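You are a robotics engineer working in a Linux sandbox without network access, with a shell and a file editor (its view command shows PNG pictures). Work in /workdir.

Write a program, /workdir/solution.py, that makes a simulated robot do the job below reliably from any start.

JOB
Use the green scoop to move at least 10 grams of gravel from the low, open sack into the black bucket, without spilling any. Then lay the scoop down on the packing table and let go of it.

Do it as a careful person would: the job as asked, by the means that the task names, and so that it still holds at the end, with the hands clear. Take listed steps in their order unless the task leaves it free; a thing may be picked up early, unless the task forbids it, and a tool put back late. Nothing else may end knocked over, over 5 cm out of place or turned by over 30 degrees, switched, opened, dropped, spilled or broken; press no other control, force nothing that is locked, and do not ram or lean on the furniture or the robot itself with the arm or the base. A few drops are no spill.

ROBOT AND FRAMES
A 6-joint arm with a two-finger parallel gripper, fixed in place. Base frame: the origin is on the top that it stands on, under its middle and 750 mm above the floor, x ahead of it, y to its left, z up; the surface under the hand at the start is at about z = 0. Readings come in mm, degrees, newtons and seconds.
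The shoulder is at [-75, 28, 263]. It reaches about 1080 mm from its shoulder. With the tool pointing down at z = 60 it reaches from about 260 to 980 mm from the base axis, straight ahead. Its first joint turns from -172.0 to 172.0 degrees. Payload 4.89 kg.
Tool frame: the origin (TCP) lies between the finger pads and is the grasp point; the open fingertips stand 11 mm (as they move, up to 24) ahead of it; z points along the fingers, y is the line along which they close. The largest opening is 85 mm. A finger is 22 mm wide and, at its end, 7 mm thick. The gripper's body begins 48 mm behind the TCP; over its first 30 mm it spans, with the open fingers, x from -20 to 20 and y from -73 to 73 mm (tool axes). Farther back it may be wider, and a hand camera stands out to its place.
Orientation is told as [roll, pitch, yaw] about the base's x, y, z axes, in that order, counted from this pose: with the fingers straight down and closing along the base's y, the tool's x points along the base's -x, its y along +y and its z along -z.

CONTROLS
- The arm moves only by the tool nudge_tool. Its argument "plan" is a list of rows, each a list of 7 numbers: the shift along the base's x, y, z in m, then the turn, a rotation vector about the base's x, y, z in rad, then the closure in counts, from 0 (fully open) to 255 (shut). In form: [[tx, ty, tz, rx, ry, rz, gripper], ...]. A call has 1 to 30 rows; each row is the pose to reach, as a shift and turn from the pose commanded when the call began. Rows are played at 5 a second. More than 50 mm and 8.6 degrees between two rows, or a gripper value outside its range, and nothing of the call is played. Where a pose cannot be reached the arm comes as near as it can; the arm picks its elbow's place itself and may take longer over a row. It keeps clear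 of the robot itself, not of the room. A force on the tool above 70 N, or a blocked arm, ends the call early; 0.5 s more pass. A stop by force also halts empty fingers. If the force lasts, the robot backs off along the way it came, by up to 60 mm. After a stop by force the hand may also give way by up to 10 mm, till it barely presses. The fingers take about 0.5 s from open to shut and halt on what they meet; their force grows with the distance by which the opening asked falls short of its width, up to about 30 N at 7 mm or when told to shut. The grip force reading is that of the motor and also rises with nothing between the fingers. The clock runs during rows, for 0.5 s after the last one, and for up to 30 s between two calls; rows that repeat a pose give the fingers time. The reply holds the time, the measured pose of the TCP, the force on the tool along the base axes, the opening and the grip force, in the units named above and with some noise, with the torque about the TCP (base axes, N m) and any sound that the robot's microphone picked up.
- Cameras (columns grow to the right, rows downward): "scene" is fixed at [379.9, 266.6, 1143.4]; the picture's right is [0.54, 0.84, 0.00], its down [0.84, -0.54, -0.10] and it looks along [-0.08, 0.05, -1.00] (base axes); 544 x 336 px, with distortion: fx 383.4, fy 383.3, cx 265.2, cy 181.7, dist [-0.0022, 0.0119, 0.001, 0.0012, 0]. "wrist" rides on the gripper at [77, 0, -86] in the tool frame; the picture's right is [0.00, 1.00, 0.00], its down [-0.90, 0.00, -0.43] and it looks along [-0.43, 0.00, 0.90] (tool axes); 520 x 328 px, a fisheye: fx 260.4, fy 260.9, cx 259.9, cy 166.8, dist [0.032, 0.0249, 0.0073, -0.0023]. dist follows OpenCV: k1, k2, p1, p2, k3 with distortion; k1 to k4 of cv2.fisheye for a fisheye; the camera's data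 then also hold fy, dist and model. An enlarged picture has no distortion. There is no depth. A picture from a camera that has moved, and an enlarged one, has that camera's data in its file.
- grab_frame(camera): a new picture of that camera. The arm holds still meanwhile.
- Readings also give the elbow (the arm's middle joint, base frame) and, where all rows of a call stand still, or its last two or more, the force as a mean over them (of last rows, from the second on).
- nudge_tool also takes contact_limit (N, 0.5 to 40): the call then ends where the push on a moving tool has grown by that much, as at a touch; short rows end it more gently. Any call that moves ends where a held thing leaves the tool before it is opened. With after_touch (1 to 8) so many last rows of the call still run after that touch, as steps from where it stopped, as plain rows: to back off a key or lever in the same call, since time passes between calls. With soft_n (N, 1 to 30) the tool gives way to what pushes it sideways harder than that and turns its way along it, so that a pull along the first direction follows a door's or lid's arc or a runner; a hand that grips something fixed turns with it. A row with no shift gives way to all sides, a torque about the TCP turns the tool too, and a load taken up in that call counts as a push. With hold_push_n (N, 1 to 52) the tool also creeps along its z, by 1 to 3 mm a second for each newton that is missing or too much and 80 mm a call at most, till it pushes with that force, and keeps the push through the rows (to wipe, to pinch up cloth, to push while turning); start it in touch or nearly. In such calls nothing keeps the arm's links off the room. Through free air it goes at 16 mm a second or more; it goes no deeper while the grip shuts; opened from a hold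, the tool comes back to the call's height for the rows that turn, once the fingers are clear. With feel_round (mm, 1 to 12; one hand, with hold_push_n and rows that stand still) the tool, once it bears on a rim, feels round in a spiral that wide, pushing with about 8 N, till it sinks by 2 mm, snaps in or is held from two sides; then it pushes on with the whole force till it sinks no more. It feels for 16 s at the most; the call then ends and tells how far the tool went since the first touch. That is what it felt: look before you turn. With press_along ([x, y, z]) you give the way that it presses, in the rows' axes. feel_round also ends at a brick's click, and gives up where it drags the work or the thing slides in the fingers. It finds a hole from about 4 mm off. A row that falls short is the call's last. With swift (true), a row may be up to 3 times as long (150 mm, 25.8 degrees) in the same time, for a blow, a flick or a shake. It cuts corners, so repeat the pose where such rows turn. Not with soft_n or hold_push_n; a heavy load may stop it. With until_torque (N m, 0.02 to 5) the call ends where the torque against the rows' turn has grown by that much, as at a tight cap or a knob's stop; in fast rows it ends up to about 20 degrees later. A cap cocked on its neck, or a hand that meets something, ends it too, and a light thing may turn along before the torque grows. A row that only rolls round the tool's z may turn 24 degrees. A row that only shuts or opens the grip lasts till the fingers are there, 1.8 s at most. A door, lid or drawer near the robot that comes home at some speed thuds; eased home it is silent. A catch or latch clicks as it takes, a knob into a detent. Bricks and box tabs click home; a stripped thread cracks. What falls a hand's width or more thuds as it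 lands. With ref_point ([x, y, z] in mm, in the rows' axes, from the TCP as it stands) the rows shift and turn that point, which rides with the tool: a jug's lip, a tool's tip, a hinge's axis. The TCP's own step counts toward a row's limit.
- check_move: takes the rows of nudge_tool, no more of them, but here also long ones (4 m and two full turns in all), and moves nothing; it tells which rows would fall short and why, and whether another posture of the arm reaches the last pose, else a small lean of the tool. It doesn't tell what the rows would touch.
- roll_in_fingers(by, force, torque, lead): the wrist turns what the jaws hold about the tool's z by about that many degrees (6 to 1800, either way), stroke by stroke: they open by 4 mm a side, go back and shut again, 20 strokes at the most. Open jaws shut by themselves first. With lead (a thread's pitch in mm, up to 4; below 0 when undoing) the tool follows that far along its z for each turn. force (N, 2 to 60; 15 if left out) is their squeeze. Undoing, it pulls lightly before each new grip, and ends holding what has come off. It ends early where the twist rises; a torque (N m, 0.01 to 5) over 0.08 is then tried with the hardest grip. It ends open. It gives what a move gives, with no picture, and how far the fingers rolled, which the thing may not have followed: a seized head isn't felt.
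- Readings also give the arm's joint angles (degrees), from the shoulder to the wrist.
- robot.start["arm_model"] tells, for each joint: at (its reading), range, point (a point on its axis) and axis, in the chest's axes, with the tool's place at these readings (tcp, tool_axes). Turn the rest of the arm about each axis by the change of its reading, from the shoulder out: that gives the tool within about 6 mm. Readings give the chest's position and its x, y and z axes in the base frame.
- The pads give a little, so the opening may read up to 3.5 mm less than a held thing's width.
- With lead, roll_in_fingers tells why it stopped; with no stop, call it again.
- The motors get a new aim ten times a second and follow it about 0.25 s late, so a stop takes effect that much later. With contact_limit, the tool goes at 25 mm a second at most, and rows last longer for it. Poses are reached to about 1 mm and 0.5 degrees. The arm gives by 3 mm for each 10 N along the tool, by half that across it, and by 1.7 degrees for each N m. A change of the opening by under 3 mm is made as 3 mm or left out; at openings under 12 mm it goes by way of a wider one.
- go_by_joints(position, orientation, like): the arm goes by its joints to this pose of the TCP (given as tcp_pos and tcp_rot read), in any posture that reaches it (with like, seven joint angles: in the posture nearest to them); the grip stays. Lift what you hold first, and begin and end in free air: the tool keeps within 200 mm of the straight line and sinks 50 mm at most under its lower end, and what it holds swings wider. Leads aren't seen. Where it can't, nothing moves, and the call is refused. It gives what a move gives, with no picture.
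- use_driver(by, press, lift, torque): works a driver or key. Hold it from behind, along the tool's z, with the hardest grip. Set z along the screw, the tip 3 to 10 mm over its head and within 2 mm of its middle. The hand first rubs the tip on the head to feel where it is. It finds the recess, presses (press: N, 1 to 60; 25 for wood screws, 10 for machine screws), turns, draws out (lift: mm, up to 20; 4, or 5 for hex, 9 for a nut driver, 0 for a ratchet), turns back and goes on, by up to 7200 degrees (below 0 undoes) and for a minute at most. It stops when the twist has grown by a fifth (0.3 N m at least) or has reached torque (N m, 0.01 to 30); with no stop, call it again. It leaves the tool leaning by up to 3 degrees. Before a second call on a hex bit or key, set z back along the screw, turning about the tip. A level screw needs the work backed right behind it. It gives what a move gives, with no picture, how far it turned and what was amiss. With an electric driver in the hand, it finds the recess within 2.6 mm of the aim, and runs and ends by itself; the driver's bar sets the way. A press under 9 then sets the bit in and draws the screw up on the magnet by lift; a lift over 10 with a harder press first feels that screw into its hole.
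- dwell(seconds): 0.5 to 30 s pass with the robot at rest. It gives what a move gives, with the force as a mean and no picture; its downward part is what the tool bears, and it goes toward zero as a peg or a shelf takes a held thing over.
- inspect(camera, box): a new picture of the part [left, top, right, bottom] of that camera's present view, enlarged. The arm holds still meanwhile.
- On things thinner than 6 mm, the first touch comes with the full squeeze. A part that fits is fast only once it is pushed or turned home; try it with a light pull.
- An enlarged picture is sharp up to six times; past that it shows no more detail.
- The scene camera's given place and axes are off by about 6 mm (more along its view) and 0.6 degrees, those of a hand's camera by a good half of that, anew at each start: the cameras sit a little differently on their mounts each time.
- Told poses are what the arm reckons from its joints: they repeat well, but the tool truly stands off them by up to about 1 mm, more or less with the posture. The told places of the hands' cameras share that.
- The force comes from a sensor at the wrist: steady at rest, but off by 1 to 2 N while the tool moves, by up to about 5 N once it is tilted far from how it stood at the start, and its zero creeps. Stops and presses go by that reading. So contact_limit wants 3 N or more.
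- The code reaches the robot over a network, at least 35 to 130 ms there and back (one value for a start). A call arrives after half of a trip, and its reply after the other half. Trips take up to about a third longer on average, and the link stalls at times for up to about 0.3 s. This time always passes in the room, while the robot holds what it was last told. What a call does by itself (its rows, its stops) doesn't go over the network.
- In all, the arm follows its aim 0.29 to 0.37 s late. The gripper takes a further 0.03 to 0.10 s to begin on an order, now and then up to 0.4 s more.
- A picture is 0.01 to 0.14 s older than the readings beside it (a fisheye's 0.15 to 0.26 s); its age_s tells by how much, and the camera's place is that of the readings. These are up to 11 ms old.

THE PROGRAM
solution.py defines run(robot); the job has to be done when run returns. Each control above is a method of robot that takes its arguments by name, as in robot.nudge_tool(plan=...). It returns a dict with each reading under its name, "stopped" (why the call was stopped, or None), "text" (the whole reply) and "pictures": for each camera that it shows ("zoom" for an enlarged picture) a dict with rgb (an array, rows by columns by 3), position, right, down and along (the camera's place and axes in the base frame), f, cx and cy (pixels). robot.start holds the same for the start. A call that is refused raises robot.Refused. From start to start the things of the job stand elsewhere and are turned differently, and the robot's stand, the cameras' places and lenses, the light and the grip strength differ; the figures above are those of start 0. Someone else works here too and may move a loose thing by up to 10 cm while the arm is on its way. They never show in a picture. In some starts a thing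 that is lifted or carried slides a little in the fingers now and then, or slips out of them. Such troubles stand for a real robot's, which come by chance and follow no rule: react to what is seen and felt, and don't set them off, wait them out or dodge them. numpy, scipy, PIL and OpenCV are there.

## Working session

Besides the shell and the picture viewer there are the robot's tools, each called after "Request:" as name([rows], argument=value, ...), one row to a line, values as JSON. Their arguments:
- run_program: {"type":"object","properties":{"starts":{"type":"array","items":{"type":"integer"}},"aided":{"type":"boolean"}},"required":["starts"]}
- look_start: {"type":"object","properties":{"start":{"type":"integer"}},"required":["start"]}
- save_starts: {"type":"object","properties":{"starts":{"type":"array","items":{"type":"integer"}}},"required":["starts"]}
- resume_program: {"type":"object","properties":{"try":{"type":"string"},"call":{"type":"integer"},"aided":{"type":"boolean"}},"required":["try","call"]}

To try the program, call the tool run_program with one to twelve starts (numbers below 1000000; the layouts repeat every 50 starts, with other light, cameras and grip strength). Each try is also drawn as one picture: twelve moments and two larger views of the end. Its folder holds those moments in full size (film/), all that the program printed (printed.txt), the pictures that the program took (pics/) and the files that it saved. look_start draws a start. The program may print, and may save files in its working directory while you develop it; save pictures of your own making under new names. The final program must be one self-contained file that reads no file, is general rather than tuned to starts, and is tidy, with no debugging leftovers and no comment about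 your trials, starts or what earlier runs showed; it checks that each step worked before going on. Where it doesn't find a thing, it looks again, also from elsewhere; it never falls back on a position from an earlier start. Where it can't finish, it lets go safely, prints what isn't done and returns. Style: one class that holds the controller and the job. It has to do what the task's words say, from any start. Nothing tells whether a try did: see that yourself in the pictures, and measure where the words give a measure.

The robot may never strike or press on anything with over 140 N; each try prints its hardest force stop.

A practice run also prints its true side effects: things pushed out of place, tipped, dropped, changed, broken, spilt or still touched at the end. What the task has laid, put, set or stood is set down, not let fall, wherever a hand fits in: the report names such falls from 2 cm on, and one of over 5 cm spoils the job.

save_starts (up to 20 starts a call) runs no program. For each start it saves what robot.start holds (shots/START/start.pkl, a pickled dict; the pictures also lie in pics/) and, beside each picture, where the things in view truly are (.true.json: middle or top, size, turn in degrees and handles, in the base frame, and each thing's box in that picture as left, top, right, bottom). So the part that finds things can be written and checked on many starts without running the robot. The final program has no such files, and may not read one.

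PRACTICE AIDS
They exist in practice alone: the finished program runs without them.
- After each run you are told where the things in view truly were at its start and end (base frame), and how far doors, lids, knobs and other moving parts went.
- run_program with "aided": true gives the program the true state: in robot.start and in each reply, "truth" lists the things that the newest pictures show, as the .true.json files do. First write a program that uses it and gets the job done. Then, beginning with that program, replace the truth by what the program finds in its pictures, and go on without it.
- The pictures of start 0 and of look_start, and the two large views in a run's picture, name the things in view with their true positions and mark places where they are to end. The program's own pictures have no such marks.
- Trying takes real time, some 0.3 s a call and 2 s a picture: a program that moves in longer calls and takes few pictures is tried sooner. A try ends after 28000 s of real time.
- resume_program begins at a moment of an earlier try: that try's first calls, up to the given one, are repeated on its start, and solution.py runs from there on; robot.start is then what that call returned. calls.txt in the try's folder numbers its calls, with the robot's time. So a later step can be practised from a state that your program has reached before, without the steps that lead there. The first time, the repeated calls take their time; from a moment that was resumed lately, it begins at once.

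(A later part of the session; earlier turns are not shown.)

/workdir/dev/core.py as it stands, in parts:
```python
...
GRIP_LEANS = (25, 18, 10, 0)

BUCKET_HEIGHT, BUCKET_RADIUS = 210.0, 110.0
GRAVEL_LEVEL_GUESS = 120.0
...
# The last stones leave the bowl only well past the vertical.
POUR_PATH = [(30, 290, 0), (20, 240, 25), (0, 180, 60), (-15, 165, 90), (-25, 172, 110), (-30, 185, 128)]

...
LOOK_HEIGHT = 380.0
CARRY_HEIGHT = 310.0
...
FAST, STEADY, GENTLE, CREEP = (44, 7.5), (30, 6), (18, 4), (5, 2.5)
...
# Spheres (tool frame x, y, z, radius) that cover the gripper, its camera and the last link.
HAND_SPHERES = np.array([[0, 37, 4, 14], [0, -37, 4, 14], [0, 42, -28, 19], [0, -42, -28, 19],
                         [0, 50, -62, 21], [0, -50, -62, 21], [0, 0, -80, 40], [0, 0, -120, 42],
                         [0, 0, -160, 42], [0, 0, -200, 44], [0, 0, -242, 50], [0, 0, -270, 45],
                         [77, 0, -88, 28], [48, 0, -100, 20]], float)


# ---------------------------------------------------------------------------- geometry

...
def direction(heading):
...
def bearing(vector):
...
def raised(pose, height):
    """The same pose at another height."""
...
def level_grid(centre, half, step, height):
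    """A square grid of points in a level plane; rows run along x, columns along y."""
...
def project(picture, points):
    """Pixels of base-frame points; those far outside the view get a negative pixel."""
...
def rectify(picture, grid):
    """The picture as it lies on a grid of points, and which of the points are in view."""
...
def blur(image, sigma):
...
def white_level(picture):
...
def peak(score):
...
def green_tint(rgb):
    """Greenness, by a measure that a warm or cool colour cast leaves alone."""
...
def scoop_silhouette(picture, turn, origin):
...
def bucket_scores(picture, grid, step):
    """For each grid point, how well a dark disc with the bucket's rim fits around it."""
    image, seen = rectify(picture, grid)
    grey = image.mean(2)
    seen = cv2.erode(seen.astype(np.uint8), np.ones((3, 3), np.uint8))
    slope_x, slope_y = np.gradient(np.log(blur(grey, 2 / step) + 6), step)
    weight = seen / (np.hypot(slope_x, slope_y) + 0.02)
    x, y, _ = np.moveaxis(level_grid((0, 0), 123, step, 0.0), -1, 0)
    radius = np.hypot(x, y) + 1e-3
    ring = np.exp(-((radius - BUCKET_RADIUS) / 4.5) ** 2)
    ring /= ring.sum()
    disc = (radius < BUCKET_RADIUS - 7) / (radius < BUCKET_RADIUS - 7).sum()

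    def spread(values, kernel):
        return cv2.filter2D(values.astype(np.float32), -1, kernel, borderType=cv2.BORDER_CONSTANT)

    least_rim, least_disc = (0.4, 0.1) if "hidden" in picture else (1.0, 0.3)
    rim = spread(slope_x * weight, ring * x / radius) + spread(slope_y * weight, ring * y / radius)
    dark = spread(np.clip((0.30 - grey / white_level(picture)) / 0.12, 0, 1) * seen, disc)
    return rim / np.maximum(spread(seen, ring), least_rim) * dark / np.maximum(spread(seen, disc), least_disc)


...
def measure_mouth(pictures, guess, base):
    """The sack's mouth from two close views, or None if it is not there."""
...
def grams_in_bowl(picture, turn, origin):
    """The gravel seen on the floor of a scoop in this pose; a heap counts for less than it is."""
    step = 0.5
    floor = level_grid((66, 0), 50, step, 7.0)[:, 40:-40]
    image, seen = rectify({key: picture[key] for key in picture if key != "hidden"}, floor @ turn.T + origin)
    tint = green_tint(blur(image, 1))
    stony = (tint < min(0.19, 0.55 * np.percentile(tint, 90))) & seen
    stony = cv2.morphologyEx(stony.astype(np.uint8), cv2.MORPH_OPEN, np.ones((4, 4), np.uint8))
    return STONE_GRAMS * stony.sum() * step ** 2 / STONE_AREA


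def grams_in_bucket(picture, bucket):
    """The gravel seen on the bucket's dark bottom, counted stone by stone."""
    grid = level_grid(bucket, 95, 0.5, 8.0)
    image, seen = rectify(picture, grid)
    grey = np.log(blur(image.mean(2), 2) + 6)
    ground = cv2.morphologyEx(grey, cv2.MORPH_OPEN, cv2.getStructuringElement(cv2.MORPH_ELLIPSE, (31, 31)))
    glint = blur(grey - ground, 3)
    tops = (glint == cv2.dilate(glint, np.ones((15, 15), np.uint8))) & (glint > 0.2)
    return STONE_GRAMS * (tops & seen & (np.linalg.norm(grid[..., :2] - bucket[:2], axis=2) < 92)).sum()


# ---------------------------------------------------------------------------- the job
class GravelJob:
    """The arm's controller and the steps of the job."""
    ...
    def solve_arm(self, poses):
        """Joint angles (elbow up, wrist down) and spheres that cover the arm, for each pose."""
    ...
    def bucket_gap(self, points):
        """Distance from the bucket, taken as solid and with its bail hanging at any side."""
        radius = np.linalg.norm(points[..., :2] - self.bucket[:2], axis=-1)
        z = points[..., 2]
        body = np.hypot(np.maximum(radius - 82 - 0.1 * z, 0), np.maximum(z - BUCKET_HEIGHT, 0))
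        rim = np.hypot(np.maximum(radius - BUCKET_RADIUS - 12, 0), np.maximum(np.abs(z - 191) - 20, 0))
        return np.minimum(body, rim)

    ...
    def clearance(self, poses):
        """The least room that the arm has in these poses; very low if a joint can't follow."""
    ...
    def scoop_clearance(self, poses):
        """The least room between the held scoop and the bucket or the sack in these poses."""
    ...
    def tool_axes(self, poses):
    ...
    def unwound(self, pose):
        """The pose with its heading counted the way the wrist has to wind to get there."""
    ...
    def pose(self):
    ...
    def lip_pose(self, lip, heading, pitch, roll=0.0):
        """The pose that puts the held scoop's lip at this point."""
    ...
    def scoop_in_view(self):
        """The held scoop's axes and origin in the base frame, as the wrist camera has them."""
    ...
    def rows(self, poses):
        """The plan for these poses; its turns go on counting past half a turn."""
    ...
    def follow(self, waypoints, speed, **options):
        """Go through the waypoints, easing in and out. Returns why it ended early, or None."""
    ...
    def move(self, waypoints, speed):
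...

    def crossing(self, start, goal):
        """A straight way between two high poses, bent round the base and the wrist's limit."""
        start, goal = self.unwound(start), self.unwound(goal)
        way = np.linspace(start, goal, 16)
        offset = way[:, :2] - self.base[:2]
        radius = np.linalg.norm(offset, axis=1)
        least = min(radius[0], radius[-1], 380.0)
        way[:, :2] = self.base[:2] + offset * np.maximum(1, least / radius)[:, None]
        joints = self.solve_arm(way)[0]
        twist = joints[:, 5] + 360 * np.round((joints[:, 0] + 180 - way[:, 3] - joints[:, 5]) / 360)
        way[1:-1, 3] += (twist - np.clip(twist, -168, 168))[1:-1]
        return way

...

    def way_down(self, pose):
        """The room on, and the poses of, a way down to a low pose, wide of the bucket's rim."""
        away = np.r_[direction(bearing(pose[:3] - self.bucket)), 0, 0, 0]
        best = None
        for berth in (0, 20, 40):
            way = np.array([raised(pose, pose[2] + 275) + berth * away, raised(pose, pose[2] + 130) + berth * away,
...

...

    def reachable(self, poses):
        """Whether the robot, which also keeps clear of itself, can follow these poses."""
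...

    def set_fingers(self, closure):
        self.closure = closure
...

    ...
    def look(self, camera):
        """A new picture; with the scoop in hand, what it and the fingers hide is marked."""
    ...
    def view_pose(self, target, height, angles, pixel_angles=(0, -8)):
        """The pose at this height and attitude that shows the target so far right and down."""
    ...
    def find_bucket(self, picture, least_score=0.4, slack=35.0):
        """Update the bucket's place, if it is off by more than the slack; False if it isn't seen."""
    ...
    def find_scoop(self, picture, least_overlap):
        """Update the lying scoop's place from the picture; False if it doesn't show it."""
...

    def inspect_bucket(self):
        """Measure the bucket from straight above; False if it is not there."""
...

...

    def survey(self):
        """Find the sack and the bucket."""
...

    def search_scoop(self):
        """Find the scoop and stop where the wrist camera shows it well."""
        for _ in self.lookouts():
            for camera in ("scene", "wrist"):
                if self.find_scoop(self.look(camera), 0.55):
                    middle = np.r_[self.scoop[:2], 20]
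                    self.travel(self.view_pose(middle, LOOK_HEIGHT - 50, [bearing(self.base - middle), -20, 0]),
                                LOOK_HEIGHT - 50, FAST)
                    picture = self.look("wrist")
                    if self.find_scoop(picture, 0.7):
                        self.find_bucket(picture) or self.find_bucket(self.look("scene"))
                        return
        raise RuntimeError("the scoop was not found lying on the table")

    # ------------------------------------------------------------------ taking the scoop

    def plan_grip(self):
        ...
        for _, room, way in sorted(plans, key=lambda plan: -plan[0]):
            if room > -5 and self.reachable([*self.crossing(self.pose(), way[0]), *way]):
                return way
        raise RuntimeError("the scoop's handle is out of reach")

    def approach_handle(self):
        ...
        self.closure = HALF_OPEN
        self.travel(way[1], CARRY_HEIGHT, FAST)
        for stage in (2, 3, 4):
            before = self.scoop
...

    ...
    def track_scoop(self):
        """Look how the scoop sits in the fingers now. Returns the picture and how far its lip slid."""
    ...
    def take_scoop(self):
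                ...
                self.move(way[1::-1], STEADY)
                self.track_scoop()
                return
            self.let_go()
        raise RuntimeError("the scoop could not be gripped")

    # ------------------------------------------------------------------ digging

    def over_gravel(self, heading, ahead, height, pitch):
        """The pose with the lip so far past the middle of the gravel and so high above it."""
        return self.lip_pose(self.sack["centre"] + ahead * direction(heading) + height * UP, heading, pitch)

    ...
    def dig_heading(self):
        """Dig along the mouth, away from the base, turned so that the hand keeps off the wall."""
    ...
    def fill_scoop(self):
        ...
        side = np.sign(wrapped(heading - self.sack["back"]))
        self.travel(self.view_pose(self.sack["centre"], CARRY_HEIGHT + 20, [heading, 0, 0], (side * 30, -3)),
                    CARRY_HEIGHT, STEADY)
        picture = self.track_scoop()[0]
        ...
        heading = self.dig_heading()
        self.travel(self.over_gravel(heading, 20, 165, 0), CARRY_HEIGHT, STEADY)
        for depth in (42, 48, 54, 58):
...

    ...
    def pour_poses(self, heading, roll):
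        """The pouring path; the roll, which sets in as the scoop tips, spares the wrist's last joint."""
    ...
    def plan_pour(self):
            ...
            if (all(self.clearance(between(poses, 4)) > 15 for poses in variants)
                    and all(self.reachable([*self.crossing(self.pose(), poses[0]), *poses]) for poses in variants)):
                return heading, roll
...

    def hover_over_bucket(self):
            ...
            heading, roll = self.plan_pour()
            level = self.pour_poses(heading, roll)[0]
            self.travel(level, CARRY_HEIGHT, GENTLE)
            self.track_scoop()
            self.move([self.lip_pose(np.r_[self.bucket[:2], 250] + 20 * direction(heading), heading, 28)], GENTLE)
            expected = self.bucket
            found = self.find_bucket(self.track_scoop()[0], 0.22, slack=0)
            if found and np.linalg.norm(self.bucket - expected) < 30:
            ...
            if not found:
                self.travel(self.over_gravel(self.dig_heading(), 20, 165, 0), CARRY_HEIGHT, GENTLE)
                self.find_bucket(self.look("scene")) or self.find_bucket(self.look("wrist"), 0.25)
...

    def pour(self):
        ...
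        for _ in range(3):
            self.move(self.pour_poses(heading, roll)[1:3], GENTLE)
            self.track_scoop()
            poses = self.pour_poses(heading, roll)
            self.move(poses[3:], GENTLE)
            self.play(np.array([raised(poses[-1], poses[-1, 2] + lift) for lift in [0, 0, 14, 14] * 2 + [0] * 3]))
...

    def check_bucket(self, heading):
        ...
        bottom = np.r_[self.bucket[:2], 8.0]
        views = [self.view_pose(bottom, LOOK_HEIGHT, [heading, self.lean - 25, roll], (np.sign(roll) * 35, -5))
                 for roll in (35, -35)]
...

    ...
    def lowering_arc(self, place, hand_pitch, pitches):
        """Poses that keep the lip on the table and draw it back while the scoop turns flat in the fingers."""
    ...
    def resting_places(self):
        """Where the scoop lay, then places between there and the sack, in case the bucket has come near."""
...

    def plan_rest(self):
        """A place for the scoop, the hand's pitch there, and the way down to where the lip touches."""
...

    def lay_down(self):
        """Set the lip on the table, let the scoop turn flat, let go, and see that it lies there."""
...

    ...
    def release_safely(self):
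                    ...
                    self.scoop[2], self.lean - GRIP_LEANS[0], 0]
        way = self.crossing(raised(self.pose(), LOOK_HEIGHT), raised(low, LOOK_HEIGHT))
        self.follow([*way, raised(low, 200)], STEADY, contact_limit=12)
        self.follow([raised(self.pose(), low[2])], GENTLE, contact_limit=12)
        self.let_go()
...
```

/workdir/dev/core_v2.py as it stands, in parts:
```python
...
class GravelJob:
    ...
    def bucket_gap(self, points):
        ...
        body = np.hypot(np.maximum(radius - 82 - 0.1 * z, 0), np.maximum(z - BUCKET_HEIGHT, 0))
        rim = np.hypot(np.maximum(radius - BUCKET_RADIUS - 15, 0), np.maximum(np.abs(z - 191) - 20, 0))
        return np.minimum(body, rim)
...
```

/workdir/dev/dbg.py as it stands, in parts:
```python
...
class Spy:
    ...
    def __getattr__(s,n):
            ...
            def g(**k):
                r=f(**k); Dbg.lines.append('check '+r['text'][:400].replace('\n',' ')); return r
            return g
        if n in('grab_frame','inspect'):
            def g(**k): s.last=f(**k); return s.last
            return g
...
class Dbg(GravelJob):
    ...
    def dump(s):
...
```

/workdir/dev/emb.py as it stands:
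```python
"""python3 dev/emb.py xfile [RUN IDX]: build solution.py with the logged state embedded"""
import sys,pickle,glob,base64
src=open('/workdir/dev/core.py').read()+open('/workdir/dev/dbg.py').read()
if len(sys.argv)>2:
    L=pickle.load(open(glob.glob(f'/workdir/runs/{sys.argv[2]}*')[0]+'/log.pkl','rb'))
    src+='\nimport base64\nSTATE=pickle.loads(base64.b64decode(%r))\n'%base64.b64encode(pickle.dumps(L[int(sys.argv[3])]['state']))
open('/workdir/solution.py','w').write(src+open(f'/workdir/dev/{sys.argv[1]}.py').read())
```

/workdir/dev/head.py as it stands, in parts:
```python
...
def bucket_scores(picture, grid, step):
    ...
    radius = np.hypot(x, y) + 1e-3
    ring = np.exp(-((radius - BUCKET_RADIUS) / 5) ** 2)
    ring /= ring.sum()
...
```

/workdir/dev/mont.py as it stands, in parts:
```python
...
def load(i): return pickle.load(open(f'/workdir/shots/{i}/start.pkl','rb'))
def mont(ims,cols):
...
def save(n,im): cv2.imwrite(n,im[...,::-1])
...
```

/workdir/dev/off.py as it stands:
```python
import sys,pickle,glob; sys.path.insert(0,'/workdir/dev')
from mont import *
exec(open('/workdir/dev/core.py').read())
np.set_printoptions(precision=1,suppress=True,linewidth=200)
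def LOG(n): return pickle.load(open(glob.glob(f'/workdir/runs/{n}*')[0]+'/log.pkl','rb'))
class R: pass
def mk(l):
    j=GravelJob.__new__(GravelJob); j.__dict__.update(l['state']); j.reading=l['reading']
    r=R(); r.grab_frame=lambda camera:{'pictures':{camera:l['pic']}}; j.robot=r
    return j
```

View /workdir/dev/a.png

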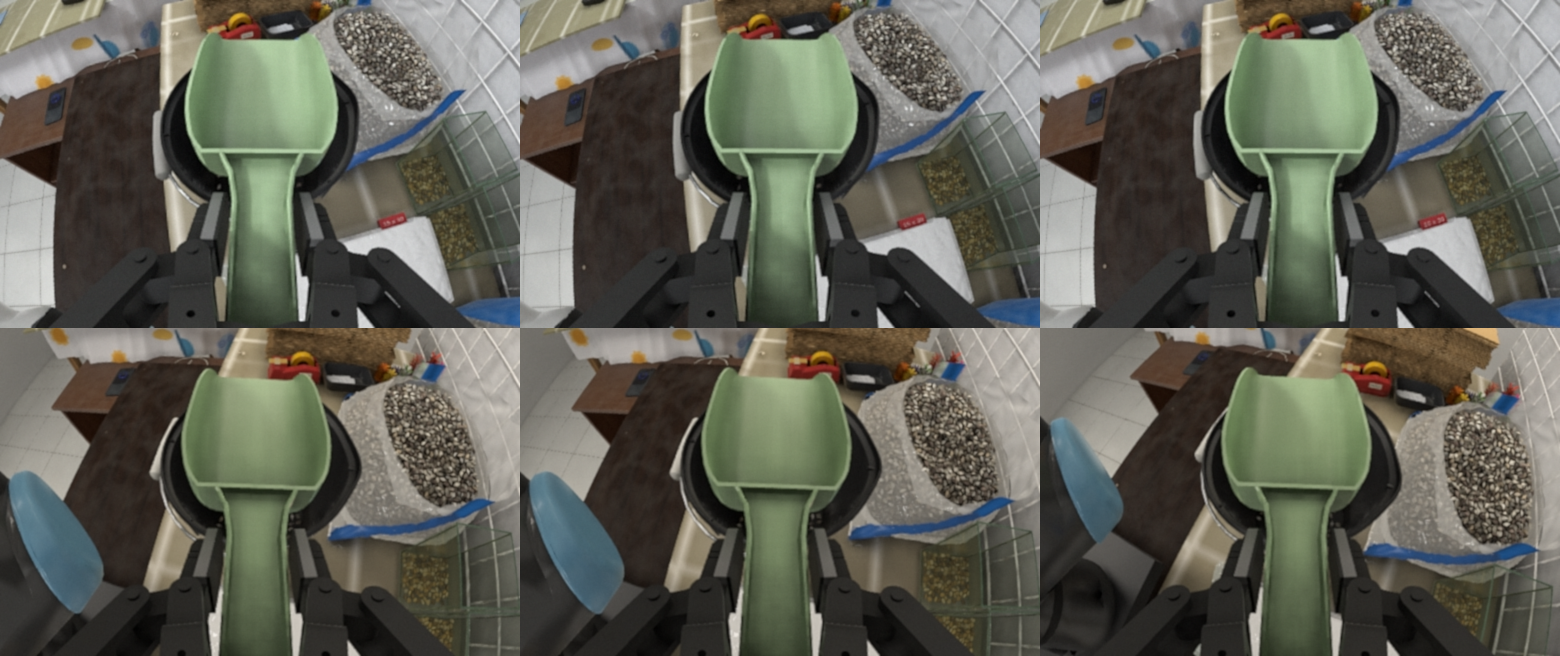

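```bash
cd /workdir; cat > dev/t13.py <<'EOF'
from off import *
ims=[]
for s,i in ((2,29),(5,23),(4,None),(2,25),(5,19)):
    L=LOG(f'015_start{s}')
    if i is None: i=[k for k,l in enumerate(L) if l['tag']=='pour'][-1]
    j=mk(L[i]); p=j.track_scoop()[0]; turn,origin=j.scoop_in_view()
    floor = level_grid((66, 0), 50, 0.5, 7.0)[:, 40:-40]
    image, seen = rectify({key: p[key] for key in p if key != "hidden"}, floor @ turn.T + origin)
    tint = green_tint(blur(image, 1)); stony = (tint < min(0.19, 0.55 * np.percentile(tint, 90))) & seen
    im=image.astype(np.uint8); m=im.copy(); m[stony]=(255,0,0); ims.append(cv2.resize(np.hstack([im,m]),None,fx=1.2,fy=1.2))
L=LOG('015_start7'); a=mont(ims,5); b=mont([L[0]['pic']['rgb'],L[2]['pic']['rgb']],2)
save('/workdir/dev/a.png',mont([a,b],1)[:,:1460][list(range(0,245))+list(range(336,672))])
print(load(7)['arm_model']['range'])
EOF
cd dev; python3 t13.py; cd ..; cat > dev/x5.py <<'EOF'
def run(robot):
    j=GravelJob(robot); rng=np.random.default_rng(0); out=[]
    for k in range(500):
        az=rng.uniform(10,110); r=rng.uniform(250,520); z=rng.uniform(150,480)
        p=np.r_[(j.base+r*direction(az))[:2],z,az+rng.uniform(20,340),rng.choice([0,0,-25,-55,-40,20,50]),0]
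        J=j.solve_arm(p)[0][0]
        if abs(J[5])>170 or J[4]<15: continue
        far=p.copy(); far[:2]=(j.base+620*direction(az))[:2]; far[2]=380
        way=[*j.crossing(j.pose(),far),p]
        t=robot.check_move(plan=j.rows(np.array(way)))['text']
        out.append((p,J,t))
    pickle.dump((j.base,out),open('probe.pkl','wb'))
EOF
python3 dev/emb.py x5
```

```text
[[-170.0, 170.0], [-95.0, 112.0], [0.0, 0.0], [2.0, 164.0], [-66.0, 273.0], [-170.0, 170.0], [-175.0, 175.0]]
```

View /workdir/dev/a.png

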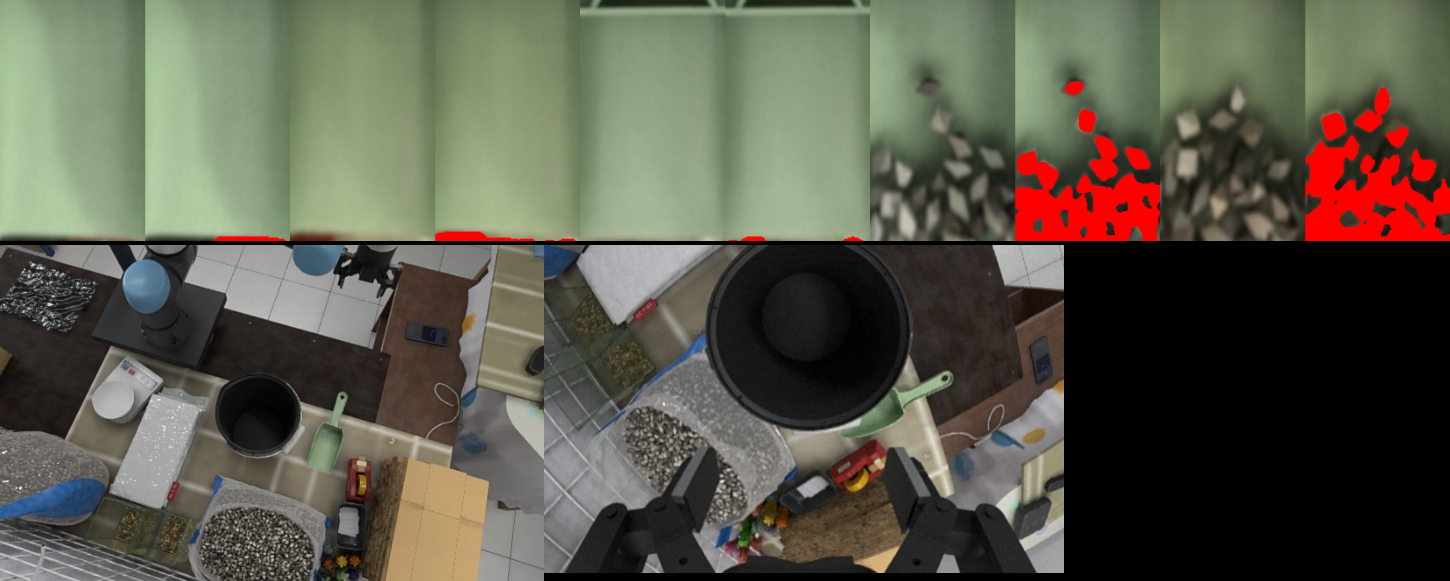

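Request:
run_program(starts=[7], aided=true)

```text
start 7: the program ran to its end; ended at 38 s after 479 calls; force stops 0; side effects: none; picture: runs/016_start7/film.png
truly, at the start (base frame, mm): plastic scoop middle [194.0, 576.0, 21.0], turned -3.0 degrees; open gravel sack middle [566.0, 463.0, 68.0], turned -90.0 degrees; bucket middle [266.0, 363.0, 105.0], turned 161.0 degrees; packing table top top [294.0, -18.0, 0.0], turned -90.0 degrees; bucket handle middle [301.0, 463.0, 184.0], turned to 93.0 degrees (shut 93.0, open -93.0)
truly, at the end (base frame, mm): plastic scoop middle [194.0, 576.0, 21.0], turned -3.0 degrees; open gravel sack middle [566.0, 463.0, 68.0], turned -90.0 degrees; bucket middle [266.0, 363.0, 105.0], turned 161.0 degrees; packing table top top [294.0, -18.0, 0.0], turned -90.0 degrees; bucket handle middle [301.0, 463.0, 184.0], turned to 93.0 degrees (shut 93.0, open -93.0)
truly, parts that move: bucket handle turns from 93 (shut) to -93 (open) degrees: 93 at the start, 93 to 93 on the way, 93 at the end
```

```bash
cd /workdir/dev; cat > t14.py <<'EOF'
from off import *
import re,collections
base,out=pickle.load(open('/workdir/runs/016_start7/probe.pkl','rb'))
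r=R(); r.start=load(7); j=GravelJob(r)
C=collections.Counter(); rows=[]
for p,J,t in out:
    m=re.search(r'\(row (\d+): ([^;]*);',t); why=m.group(2) if m else 'ok'; row=int(m.group(1)) if m else 0
    C[(why,row==17)]+=1
    if why=='ok' or row==17: rows.append((p,J,why,re.search(r'short by ([\d.]+)',t).group(1) if m else 0))
print(C)
J=np.array([r[1] for r in rows]); bad=np.array([r[2]!='ok' for r in rows]); P=np.array([r[0] for r in rows])
for k in range(6): print(k,'ok',np.percentile(J[~bad,k],[0,5,95,100]),'bad',np.percentile(J[bad,k],[0,5,95,100]))
o=np.argsort(J[:,1])
print([(round(J[i,1]),round(J[i,2]),int(bad[i])) for i in o if -22<J[i,1]<-10])
print([(P[i].round().tolist(),J[i].round().tolist(),rows[i][2][:22],rows[i][3]) for i in o if bad[i] and J[i,1]>-14][:10])
EOF
python3 t14.py
```

```text
Counter({('ok', False): 360, ("the arm would meet the robot's body", True): 108, ("the arm would meet the robot's body", False): 10, ("the arm can't take that pose from this posture", True): 1})
0 ok [-48.  -13.4  91.4 113.4] bad [-88.7 -16.7 101.6 121.1]
1 ok [-58.8 -32.   22.7  35.8] bad [-118.5  -76.2   -8.5   34.6]
2 ok [ 61.2  84.3 144.9 157.7] bad [ 95.5 107.  162.3 168.3]
3 ok [ 31.8  53.4 169.  228.4] bad [  6.7  63.  173.5 245.5]
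4 ok [ 35.   54.5 136.6 145. ] bad [ 35.   51.2 134.1 145. ]
5 ok [-169.7 -157.5  130.7  160.9] bad [-169.4 -158.5  123.3  143. ]
[(-22, 111, 1), (-22, 153, 1), (-22, 103, 1), (-21, 158, 0), (-21, 127, 1), (-21, 108, 0), (-21, 117, 1), (-21, 109, 1), (-21, 115, 1), (-20, 143, 1), (-20, 130, 1), (-20, 119, 1), (-20, 101, 0), (-20, 153, 1), (-20, 118, 1), (-19, 122, 1), (-19, 135, 1), (-18, 110, 0), (-18, 120, 0), (-18, 128, 0), (-18, 131, 0), (-18, 114, 1), (-18, 144, 1), (-18, 105, 1), (-18, 112, 1), (-18, 123, 1), (-17, 102, 1), (-17, 114, 0), (-17, 119, 0), (-17, 151, 1), (-17, 119, 1), (-17, 133, 0), (-17, 109, 0), (-16, 155, 0), (-16, 140, 1), (-16, 145, 0), (-16, 104, 0), (-16, 100, 1), (-16, 130, 0), (-16, 123, 0), (-15, 110, 1), (-15, 125, 0), (-15, 138, 0), (-15, 145, 0), (-15, 140, 0), (-15, 124, 0), (-15, 122, 0), (-15, 99, 0), (-14, 130, 0), (-14, 100, 0), (-14, 97, 0), (-14, 126, 1), (-14, 129, 0), (-14, 116, 0), (-14, 100, 0), (-14, 140, 0), (-14, 133, 0), (-14, 112, 0), (-14, 111, 0), (-14, 126, 0), (-14, 123, 0), (-13, 143, 0), (-13, 145, 0), (-13, 132, 0), (-13, 138, 0), (-13, 133, 0), (-13, 110, 0), (-13, 120, 0), (-13, 111, 1), (-12, 124, 0), (-12, 102, 0), (-12, 117, 0), (-12, 94, 0), (-12, 137, 0), (-12, 144, 1), (-12, 131, 0), (-12, 119, 0), (-12, 146, 0), (-12, 103, 0), (-12, 98, 0), (-12, 118, 0), (-11, 121, 0), (-11, 145, 0), (-11, 95, 1), (-11, 141, 0), (-11, 125, 0), (-11, 136, 0), (-11, 123, 0), (-11, 118, 1), (-11, 131, 0), (-11, 109, 0), (-10, 112, 0), (-10, 132, 0), (-10, 160, 1), (-10, 119, 0), (-10, 143, 0), (-10, 133, 0), (-10, 105, 0)]
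[([-45.0, 304.0, 424.0, 184.0, 50.0, 0.0], [116.0, -13.0, 111.0, 75.0, 135.0, 121.0], 'the arm would meet the', '93.0'), ([-29.0, 337.0, 291.0, 216.0, 50.0, 0.0], [112.0, -12.0, 144.0, 148.0, 138.0, 69.0], 'the arm would meet the', '103.0'), ([-18.0, 343.0, 476.0, 333.0, -25.0, 0.0], [95.0, -11.0, 95.0, 70.0, 111.0, -55.0], 'the arm would meet the', '28.0'), ([13.0, 249.0, 349.0, 152.0, 50.0, 0.0], [102.0, -11.0, 118.0, 69.0, 126.0, 143.0], 'the arm would meet the', '43.0'), ([75.0, 271.0, 185.0, 380.0, -40.0, 0.0], [89.0, -10.0, 160.0, 167.0, 127.0, -117.0], 'the arm would meet the', '27.0'), ([-90.0, 452.0, 407.0, 413.0, -25.0, 0.0], [101.0, -10.0, 112.0, 120.0, 109.0, -134.0], 'the arm would meet the', '34.0'), ([342.0, 256.0, 185.0, 244.0, 50.0, 0.0], [-14.0, -8.0, 168.0, 175.0, 42.0, -70.0], 'the arm would meet the', '55.0'), ([273.0, 252.0, 241.0, 185.0, 50.0, 0.0], [49.0, -7.0, 161.0, 195.0, 122.0, 31.0], 'the arm would meet the', '16.0'), ([363.0, 65.0, 219.0, 318.0, -55.0, 0.0], [20.0, 7.0, 161.0, 202.0, 136.0, -133.0], 'the arm would meet the', '17.0'), ([433.0, 74.0, 210.0, 342.0, -55.0, 0.0], [0.0, 21.0, 163.0, 238.0, 105.0, -169.0], 'the arm would meet the', '18.0')]
```

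```bash
cd /workdir/dev; cat >> t14.py <<'EOF'
print()
m=J[:,2]<158
for a in range(-50,130,12):
    k=m&(J[:,0]>=a)&(J[:,0]<a+12)
    print(a,'ok',np.sort(J[k&~bad,1])[:4].round(),'bad',np.sort(J[k&bad,1])[::-1][:5].round())
EOF
python3 t14.py | tail -15; python3 -c "
from mont import *
import numpy as np
for i in range(0,40,3): d=load(i); print(i,np.round(np.array(d['arm_model']['point'][0])+d['chest position']),d['chest axes'][0],d['joint angles'][:2],end=' | ')"
```

```text
-50 ok [-59. -44. -32.] bad [-85.]
-38 ok [-47. -23. -17.  -6.] bad [-29.]
-26 ok [-42. -41. -41. -32.] bad [-50.]
-14 ok [-35. -35. -33. -33.] bad []
-2 ok [-40. -39. -29. -27.] bad [-58. -85. -86.]
10 ok [-44. -44. -44. -37.] bad [-87.]
22 ok [-29. -27. -26. -24.] bad [-35. -55.]
34 ok [-17. -16. -16. -15.] bad [-22. -24. -25. -30. -30.]
46 ok [-16. -16. -15. -13.] bad [-20. -20. -23. -23. -24.]
58 ok [-16. -14. -14. -11.] bad [-18. -20. -23. -24. -25.]
70 ok [-14. -12. -12. -11.] bad [-14. -15. -17. -18. -18.]
82 ok [-9. -8. -8. -8.] bad [-16. -16. -17. -18. -19.]
94 ok [-5. -3. -3.  2.] bad [-10. -11. -11. -17. -18.]
106 ok [ 5. 11. 14. 31.] bad [-12. -13. -21.]
118 ok [] bad [-25.]
0 [ 60.   0. 263.] [1.0, 0.0, 0.0] [78.4, 6.9] | 3 [ 60.   0. 263.] [1.0, 0.0, 0.0] [57.4, -7.7] | 6 [ 60.   0. 263.] [1.0, -0.0002, 0.0] [62.8, 2.7] | 9 [ 60.   0. 263.] [1.0, -0.0002, 0.0] [66.9, 2.9] | 12 [ 60.  -0. 263.] [1.0, -0.0002, 0.0] [80.7, 17.5] | 15 [ 60.  -0. 263.] [1.0, -0.0002, 0.0] [36.2, -6.1] | 18 [ 60.   0. 263.] [1.0, 0.0, 0.0] [51.5, -4.6] | 21 [ 60.   0. 263.] [1.0, 0.0, 0.0] [0.1, 2.5] | 24 [ 60.   0. 263.] [1.0, -0.0002, 0.0] [22.6, -7.7] | 27 [ 60.   0. 263.] [1.0, -0.0002, 0.0] [39.3, 6.5] | 30 [ 60.   0. 263.] [1.0, -0.0002, 0.0] [17.0, -15.6] | 33 [ 60.   0. 263.] [1.0, -0.0002, 0.0] [28.3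, -2.0] | 36 [ 60.   0. 263.] [1.0, -0.0002, 0.0] [23.1, 11.6] | 39 [ 60.  -0. 263.] [1.0, -0.0002, 0.0] [45.2, -7.1] | 
```

```bash
cd /workdir; python3 - <<'EOF'
s=open('dev/core.py').read()
def rep(a,b,n=1):
    global s
    assert s.count(a)==n,(a,s.count(a))
    s=s.replace(a,b)
def between(a,b,new):
    global s
    i=s.index(a); k=s.index(b,i); s=s[:i]+new+s[k:]
between("    def crossing(self","    def way_down(self",'''    def crossing(self, start, goal, margin):
        """A straight way between two high poses, bent round the robot's body and the wrist's limit."""
        way = np.linspace(self.unwound(start), self.unwound(goal), 16)
        least_lift = np.minimum(np.linspace(*self.solve_arm(way[[0, -1]])[0][:, 1], 16), 0) + margin
        for _ in range(4):
            outward = way[:, :2] - self.base[:2]
            lacking = np.clip(least_lift - self.solve_arm(way)[0][:, 1], 0, 12)
            way[1:-1, :2] += (6 * lacking[:, None] * outward / np.linalg.norm(outward, axis=1, keepdims=True))[1:-1]
        joints = self.solve_arm(way)[0]
        twist = joints[:, 5] + 360 * np.round((joints[:, 0] + 180 - way[:, 3] - joints[:, 5]) / 360)
        way[1:-1, 3] += (twist - np.clip(twist, -168, 168))[1:-1]
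        return way

    def route(self, goal, height, onward=()):
        """A way over a safe height to the goal, such that the robot, which keeps clear of
        itself, can follow it and the onward poses; None if there is none."""
        here = self.pose()
        for margin in (0, 10):
            way = [*self.crossing(raised(here, max(here[2], height)), raised(goal, max(goal[2], height)), margin), goal]
            if "short" not in self.robot.check_move(plan=self.rows(np.array([*way, *onward])))["text"]:
                return way
        return None

    def travel(self, goals, height, speed):
        """Go to the first of these goals that is in reach; False if none is."""
        for goal in np.atleast_2d(goals):
            way = self.route(goal, height)
            if way is not None:
                self.move(way, speed)
                return True
        return False

''')
between("    def reachable(self","    def set_fingers",'')
# survey
between("    def inspect_bucket(self","    def survey(self",'''    def view_from_above(self, target, height):
        """Bring the empty hand's camera over a point; False if it can't get there."""
        return self.travel([self.view_pose(target, height, [bearing(self.base - target), pitch, 0])
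                            for pitch in (-20, -35, 0)], height, FAST)

    def inspect_bucket(self):
        """Measure the bucket from straight above; False if it is not there."""
        for _ in range(3):
            guess = self.bucket
            if not (self.view_from_above(guess, LOOK_HEIGHT + 20) and self.find_bucket(self.look("wrist"), 0.25, 0)):
                break
            if np.linalg.norm(self.bucket - guess) < 45:
                return True
        self.bucket = None
        return False

    def inspect_sack(self, guess):
        """Measure the sack's mouth from two places in front of it; None if it is not there."""
        heading = bearing(self.base - guess)
        pose = self.view_pose(guess, LOOK_HEIGHT - 20, [heading, 10, 0])
        pictures = []
        for shift in (-40, 40):
            if not self.travel(pose + np.r_[shift * direction(heading + 90), 0, 0, 0], LOOK_HEIGHT - 20, FAST):
                return None
            pictures.append(self.look("wrist"))
        return measure_mouth(pictures, guess, self.base)

    def lookouts(self):
        """Where to look from: here first, then from places on an arc round the base."""
        yield
        first = bearing(self.position - self.base)
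        for swing in (45, -45, 90, -90, 0):
            azimuth = np.clip(first + swing, -30, 115)
            if self.travel(np.r_[raised(self.base + 450 * direction(azimuth), 450), azimuth + 180, -10, 0], 450, FAST):
                yield

''')
between("    def search_scoop(self","    # ------------------------------------------------------------------ taking",'''    def search_scoop(self):
        """Find the scoop and stop where the wrist camera shows it well."""
        for _ in self.lookouts():
            for camera in ("scene", "wrist"):
                if (self.find_scoop(self.look(camera), 0.55)
                        and self.view_from_above(np.r_[self.scoop[:2], 20], LOOK_HEIGHT - 50)):
                    picture = self.look("wrist")
                    if self.find_scoop(picture, 0.7):
                        self.find_bucket(picture) or self.find_bucket(self.look("scene"))
                        return
        raise RuntimeError("the scoop was not found lying on the table")

''')
rep('''            if room > -5 and self.reachable([*self.crossing(self.pose(), way[0]), *way]):
                return way
''','''            if room > -5 and self.route(way[1], CARRY_HEIGHT, way[2:]):
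                return way
''')
rep('''        self.travel(way[1], CARRY_HEIGHT, FAST)
        for stage''','''        self.go(way[1], CARRY_HEIGHT, FAST)
        for stage''')
rep('''    def way_down(self, pose):''','''    def go(self, goals, height, speed):
        if not self.travel(goals, height, speed):
            raise RuntimeError("a pose is out of reach")

    def way_down(self, pose):''')
rep('''        self.travel(self.view_pose(self.sack["centre"], CARRY_HEIGHT + 20, [heading, 0, 0], (side * 30, -3)),
                    CARRY_HEIGHT, STEADY)''','''        self.go(self.view_pose(self.sack["centre"], CARRY_HEIGHT + 20, [heading, 0, 0], (side * 30, -3)),
                CARRY_HEIGHT, STEADY)''')
rep("self.travel(self.over_gravel(heading, 20, 165, 0), CARRY_HEIGHT, STEADY)","self.go(self.over_gravel(heading, 20, 165, 0), CARRY_HEIGHT, STEADY)")
rep("and all(self.reachable([*self.crossing(self.pose(), poses[0]), *poses]) for poses in variants)):","and all(self.route(poses[0], CARRY_HEIGHT, poses[1:]) for poses in variants)):")
rep("self.travel(level, CARRY_HEIGHT, GENTLE)","self.go(level, CARRY_HEIGHT, GENTLE)")
rep("self.travel(self.over_gravel(self.dig_heading(), 20, 165, 0), CARRY_HEIGHT, GENTLE)","self.go(self.over_gravel(self.dig_heading(), 20, 165, 0), CARRY_HEIGHT, GENTLE)")
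between("        views = [self.view_pose(bottom","        picture = self.look(\"wrist\")\n        corners",'''        views = [self.view_pose(bottom, LOOK_HEIGHT, [heading + swing, self.lean - 25, roll], (roll, -5))
                 for swing in (0, 30, -30) for roll in (35, -35)]
        views.sort(key=lambda view: -min(self.clearance(between([self.pose(), view], 6)), 60))
        self.go(views, CARRY_HEIGHT, STEADY)
''')
between("    def plan_rest(self","    def lay_down(self",'''    def rest_plans(self, place):
        """Ways to lay the scoop at this place, as (room, way down to where the lip touches)."""
        for lean in GRIP_LEANS:
            if lean <= max(self.lean + 1, 0):
                pitch = max(self.lean - lean, 4)
                arc = self.lowering_arc(place, pitch - self.lean, np.linspace(pitch, 0, 5))
                room, way = self.way_down(raised(arc[0], arc[0, 2] + 5))
                flat = np.r_[arc[-1, :4], 0, 0]
                yield min(room, self.clearance(arc), self.scoop_clearance([arc[0], flat]) + 5), way, arc

    def plan_rest(self):
        """A place for the scoop and the way down to it."""
        for least_room in (15, -5):
            for place in self.resting_places():
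                for room, way, arc in self.rest_plans(place):
                    if room >= least_room and self.route(way[0], CARRY_HEIGHT, [*way[1:], *arc]):
                        return place, way
        raise RuntimeError("there is no free place for the scoop")

''')
rep('''        self.track_scoop()
        place, way = self.plan_rest()
        self.travel(way[1], way[0, 2], STEADY)
        self.move(way[2:3], GENTLE)
''','''        self.track_scoop()
        for _ in range(3):
            place, way = self.plan_rest()
            self.go(way[0], CARRY_HEIGHT, STEADY)
            expected = self.bucket
            self.find_bucket(self.look("wrist")) or self.find_bucket(self.look("scene"))
            if self.bucket is expected:
                break
        self.move(way[1:3], STEADY)
''')
rep('''        way = self.crossing(raised(self.pose(), LOOK_HEIGHT), raised(low, LOOK_HEIGHT))
        self.follow([*way, raised(low, 200)], STEADY, contact_limit=12)
''','''        self.travel([raised(low + [0, 0, 0, 0, more, 0], CARRY_HEIGHT) for more in (0, 25)], CARRY_HEIGHT, STEADY)
''')
rep("floor = level_grid((66, 0), 50, step, 7.0)[:, 40:-40]","floor = level_grid((62, 0), 45, step, 7.0)[:, 30:-30]")
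rep("stony.astype(np.uint8), cv2.MORPH_OPEN, np.ones((4, 4), np.uint8))","stony.astype(np.uint8), cv2.MORPH_OPEN, np.ones((5, 5), np.uint8), borderValue=0)")
open('dev/core.py','w').write(s)
EOF
cat > dev/t15.py <<'EOF'
from off import *
import off
data=[]
for run in sorted(glob.glob('/workdir/runs/01[35]_*')):
    L=pickle.load(open(run+'/log.pkl','rb'))
    b=[t for t in L[0]['truth'] if t['name']=='bucket'] or [t for t in L[2]['truth'] if t['name']=='bucket']
    b=np.array(b[0]['centre'])
    hov=[i for i,l in enumerate(L) if l['tag']=='hover_over_bucket']
    for k,i in (('s',0),('w',2))+((('h',hov[1]),) if hov else ()): data.append((k,L[i]['pic'],b))
for Rr in (107,110,113):
    off.BUCKET_RADIUS=Rr; out={}
    for k,p,b in data:
        g=level_grid(b,300,3,208); s=bucket_scores(p,g,3); d=np.linalg.norm(g[...,:2]-b[:2],axis=2); st=np.where(d<35,s,-1)
        out.setdefault(k,[]).append((st.max(),d[peak(st)],s[d>45].max()))
    for k,o in out.items(): o=np.array(o); print(Rr,k,np.round(o[:,0],2).tolist(),'err',o[:,1].max().round(),'false',o[:,2].max().round(2))
EOF
cd dev; python3 t15.py
```

```text
107 s [0.63, 0.65, 0.63, 0.6, 0.65, 0.25, 0.7, 0.64, 0.66, 0.59] err 26.0 false 0.39
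107 w [0.49, 0.45, 0.5, 0.48, 0.52, 0.47, 0.6, 0.55, 0.4, 0.57] err 9.0 false 0.28
107 h [0.41, 0.36, 0.35, 0.28, 0.53, 0.2, 0.47, 0.34, 0.45] err 9.0 false 0.21
110 s [0.58, 0.59, 0.58, 0.55, 0.67, 0.26, 0.66, 0.56, 0.55, 0.52] err 28.0 false 0.39
110 w [0.4, 0.48, 0.39, 0.38, 0.45, 0.39, 0.57, 0.56, 0.28, 0.52] err 9.0 false 0.27
110 h [0.4, 0.4, 0.36, 0.24, 0.49, 0.16, 0.44, 0.35, 0.4] err 6.0 false 0.2
113 s [0.39, 0.46, 0.39, 0.45, 0.64, 0.24, 0.56, 0.46, 0.45, 0.4] err 34.0 false 0.39
113 w [0.28, 0.42, 0.28, 0.28, 0.33, 0.32, 0.42, 0.44, 0.21, 0.38] err 12.0 false 0.25
113 h [0.29, 0.37, 0.25, 0.18, 0.34, 0.13, 0.32, 0.32, 0.28] err 9.0 false 0.2
```

```bash
cd /workdir/dev; grep -E "^bucket" ../runs/015_start4/trace.txt | tr '\n' ';'; cat > t16.py <<'EOF'
from off import *
ims=[];ims2=[]
for run,b in (('015_start4',(267,291)),('015_start1',(300,310))):
    L=LOG(run); hov=[i for i,l in enumerate(L) if l['tag']=='hover_over_bucket' and l['pic'].get('model')=='fisheye']
    p=L[hov[1]]['pic']; ims.append(p['rgb']); print(white_level(p))
    grid=level_grid(b,160,1,208)
    im,seen=rectify(p,grid); im=(255*(im/255)**0.5).astype(np.uint8); im[~seen]=im[~seen]//2+np.array([100,0,0],np.uint8)
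    cv2.circle(im,(160,160),112,(0,255,255),1); ims2.append(im)
ims.append(LOG('015_start4')[0]['pic']['rgb'])
save('/workdir/dev/a.png',mont(ims+ims2,3))
EOF
python3 t16.py
```

```text
bucket 1 False 0.26 None;bucket 1 True 0.61 [265. 288. 208.];bucket 2 True 0.39 [268. 285. 208.];bucket 6 False 0.2 [268. 285. 208.];bucket 7 True 0.58 [268. 285. 208.];bucket 13 False 0.01 [268. 285. 208.];bucket 21 False 0.16 [268. 285. 208.];bucket 22 True 0.57 [268. 285. 208.];bucket 24 True 0.28 [262. 291. 208.];137.66666666666666
183.0
```

View /workdir/dev/a.png

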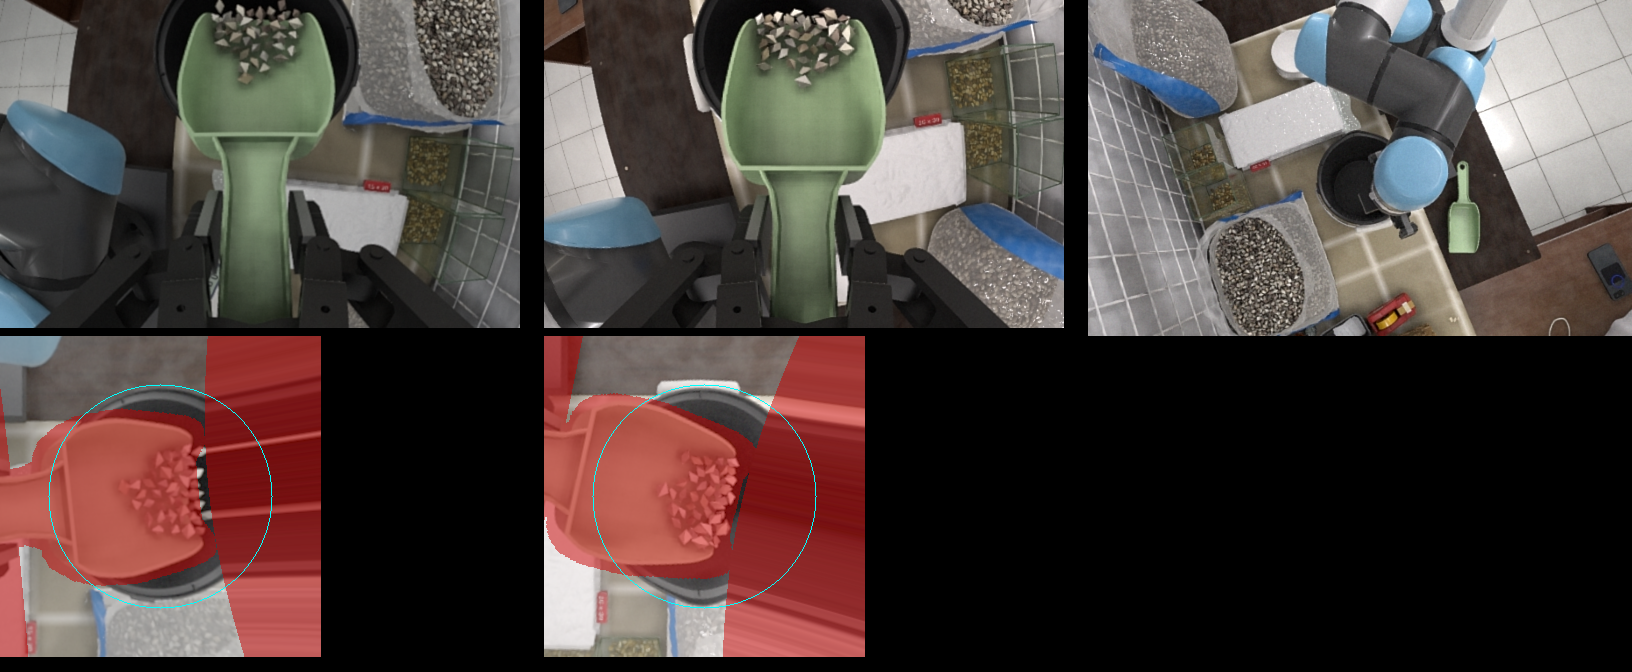

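```bash
cd /workdir/dev; cat > t17.py <<'EOF'
from off import *
L=LOG('015_start4'); hov=[i for i,l in enumerate(L) if l['tag']=='hover_over_bucket']
l=L[hov[1]]; j=mk(l); p=dict(l['pic'])
ring=np.array([j.bucket+112*direction(a) for a in range(0,360,3)]); ring2=np.array([j.bucket+98*direction(a) for a in range(0,360,3)])
print(j.lean,project(p, j.position + j.rotation @ np.array([11, 0, 24])),project(p, j.position + j.rotation @ np.array([11, 38, -5])),project(p, j.position + j.rotation @ np.array([11, 50, -22])))
for pitch in (0,10,20,30):
  for z in (235,260,290):
    out=f'{pitch} {z}: '
    for ahead in (20,50,80,110):
      v=[]
      for lean in (42,50,57):
        j.lean=lean; j.held_fit=np.r_[j.grip_point,0,lean,0]+j.fit_bias
        pose=j.lip_pose(np.r_[j.bucket[:2],z]+ahead*direction(90),90,pitch); j.position=pose[:3]; j.rotation=j.tool_axes(pose)
        p['position']=j.position+j.rotation@j.camera_place; p['right'],p['down'],p['along']=j.camera_turn@j.rotation.T
        h=cv2.dilate(scoop_silhouette(p,*j.scoop_in_view()),np.ones((11,11),np.uint8)); h[240:]=1; h[185:,175:345]=1; p['hidden']=h
        v.append((rectify(p,ring[None])[1]&rectify(p,ring2[None])[1]).mean())
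      out+=f' a{ahead} '+'/'.join(f'{x*100:.0f}' for x in v)
    print(out)
EOF
python3 t17.py
```

```text
45.974530532583984 [258.6 190.8] [350.8 225.6] [392.9 251.5]
0 235:  a20 46/69/69 a50 56/63/51 a80 54/54/52 a110 48/44/42
0 260:  a20 40/46/48 a50 48/47/40 a80 44/44/44 a110 42/39/37
0 290:  a20 22/40/32 a50 36/35/29 a80 34/35/36 a110 38/36/34
10 235:  a20 39/55/80 a50 58/66/62 a80 49/48/48 a110 48/44/39
10 260:  a20 38/55/61 a50 50/42/40 a80 40/39/38 a110 39/41/37
10 290:  a20 11/19/32 a50 37/32/28 a80 32/27/27 a110 30/32/34
20 235:  a20 32/47/77 a50 58/58/64 a80 48/43/42 a110 42/42/40
20 260:  a20 32/42/62 a50 39/57/45 a80 39/37/32 a110 32/33/35
20 290:  a20 9/26/28 a50 8/30/27 a80 28/25/22 a110 25/21/22
30 235:  a20 28/40/55 a50 38/62/69 a80 49/49/38 a110 37/34/35
30 260:  a20 25/39/65 a50 32/44/56 a80 43/34/31 a110 30/27/25
30 290:  a20 18/16/31 a50 1/17/23 a80 5/24/20 a110 21/20/17
```

```bash
cd /workdir; python3 - <<'EOF'
s=open('dev/core.py').read()
def rep(a,b,n=1):
    global s
    assert s.count(a)==n,(a,s.count(a))
    s=s.replace(a,b)
def between(a,b,new):
    global s
    i=s.index(a); k=s.index(b,i); s=s[:i]+new+s[k:]
rep("BUCKET_HEIGHT, BUCKET_RADIUS = 210.0, 110.0","BUCKET_HEIGHT, BUCKET_RADIUS = 210.0, 107.5")
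rep("radius - BUCKET_RADIUS - 12, 0)","radius - BUCKET_RADIUS - 15, 0)")
rep("ring = np.exp(-((radius - BUCKET_RADIUS) / 4.5) ** 2)","ring = np.exp(-((radius - BUCKET_RADIUS) / 5) ** 2)")
rep("POUR_PATH = [(30, 290, 0), (20, 240, 25), (0, 180, 60),","POUR_PATH = [(45, 290, 0), (45, 236, 12), (25, 226, 32), (0, 180, 60),\n            ")
rep('''np.ones((15, 15), np.uint8))
            fingertips = project(picture, self.position + self.rotation @ [11, 0, 24])
            hidden[int(fingertips[1]):] = 1
''','''np.ones((13, 13), np.uint8))
            tips, left, right = project(picture, self.position + FINGER_CORNERS @ self.rotation.T).astype(int)
            hidden[tips[1]:, left[0]:right[0]] = 1
            hidden[left[1]:] = 1
''')
rep('''HAND_SPHERES = np''','''HAND_SPHERES = np''')
rep('''[77, 0, -88, 28], [48, 0, -100, 20]], float)
''','''[77, 0, -88, 28], [48, 0, -100, 20]], float)
# What bounds the fingers in the wrist camera's view while they hold the handle.
FINGER_CORNERS = np.array([[11, 0, 24], [11, -35, -14], [11, 35, -14]], float)
''')
between("            level = self.pour_poses(heading, roll)[0]","            expected = self.bucket",'''            level = self.pour_poses(heading, roll)[0]
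            self.go(level, CARRY_HEIGHT, GENTLE)
            self.track_scoop()
            self.move(self.pour_poses(heading, roll)[1:2], GENTLE)
''')
rep("self.find_bucket(self.track_scoop()[0], 0.22, slack=0)","self.find_bucket(self.track_scoop()[0], 0.25, slack=0)")
rep("self.move(self.pour_poses(heading, roll)[1:3], GENTLE)","self.move(self.pour_poses(heading, roll)[1:4], GENTLE)")
rep("self.move(poses[3:], GENTLE)","self.move(poses[4:], GENTLE)")
open('dev/core.py','w').write(s)
d=open('dev/dbg.py').read()
d=d.replace("r=f(**k); Dbg.lines.append('check '+r['text'][:400].replace('\\n',' ')); return r","r=f(**k)\n                if 'short' in r['text']: Dbg.lines.append('check '+r['text'][:400].replace('\\n',' '))\n                return r")
open('dev/dbg.py','w').write(d)
EOF
grep -n "POUR_PATH =" -A2 dev/core.py; python3 dev/emb.py full; python3 -c "import solution"
```

```text
35:POUR_PATH = [(45, 290, 0), (45, 236, 12), (25, 226, 32), (0, 180, 60),
36-             (-15, 165, 90), (-25, 172, 110), (-30, 185, 128)]
37-
```

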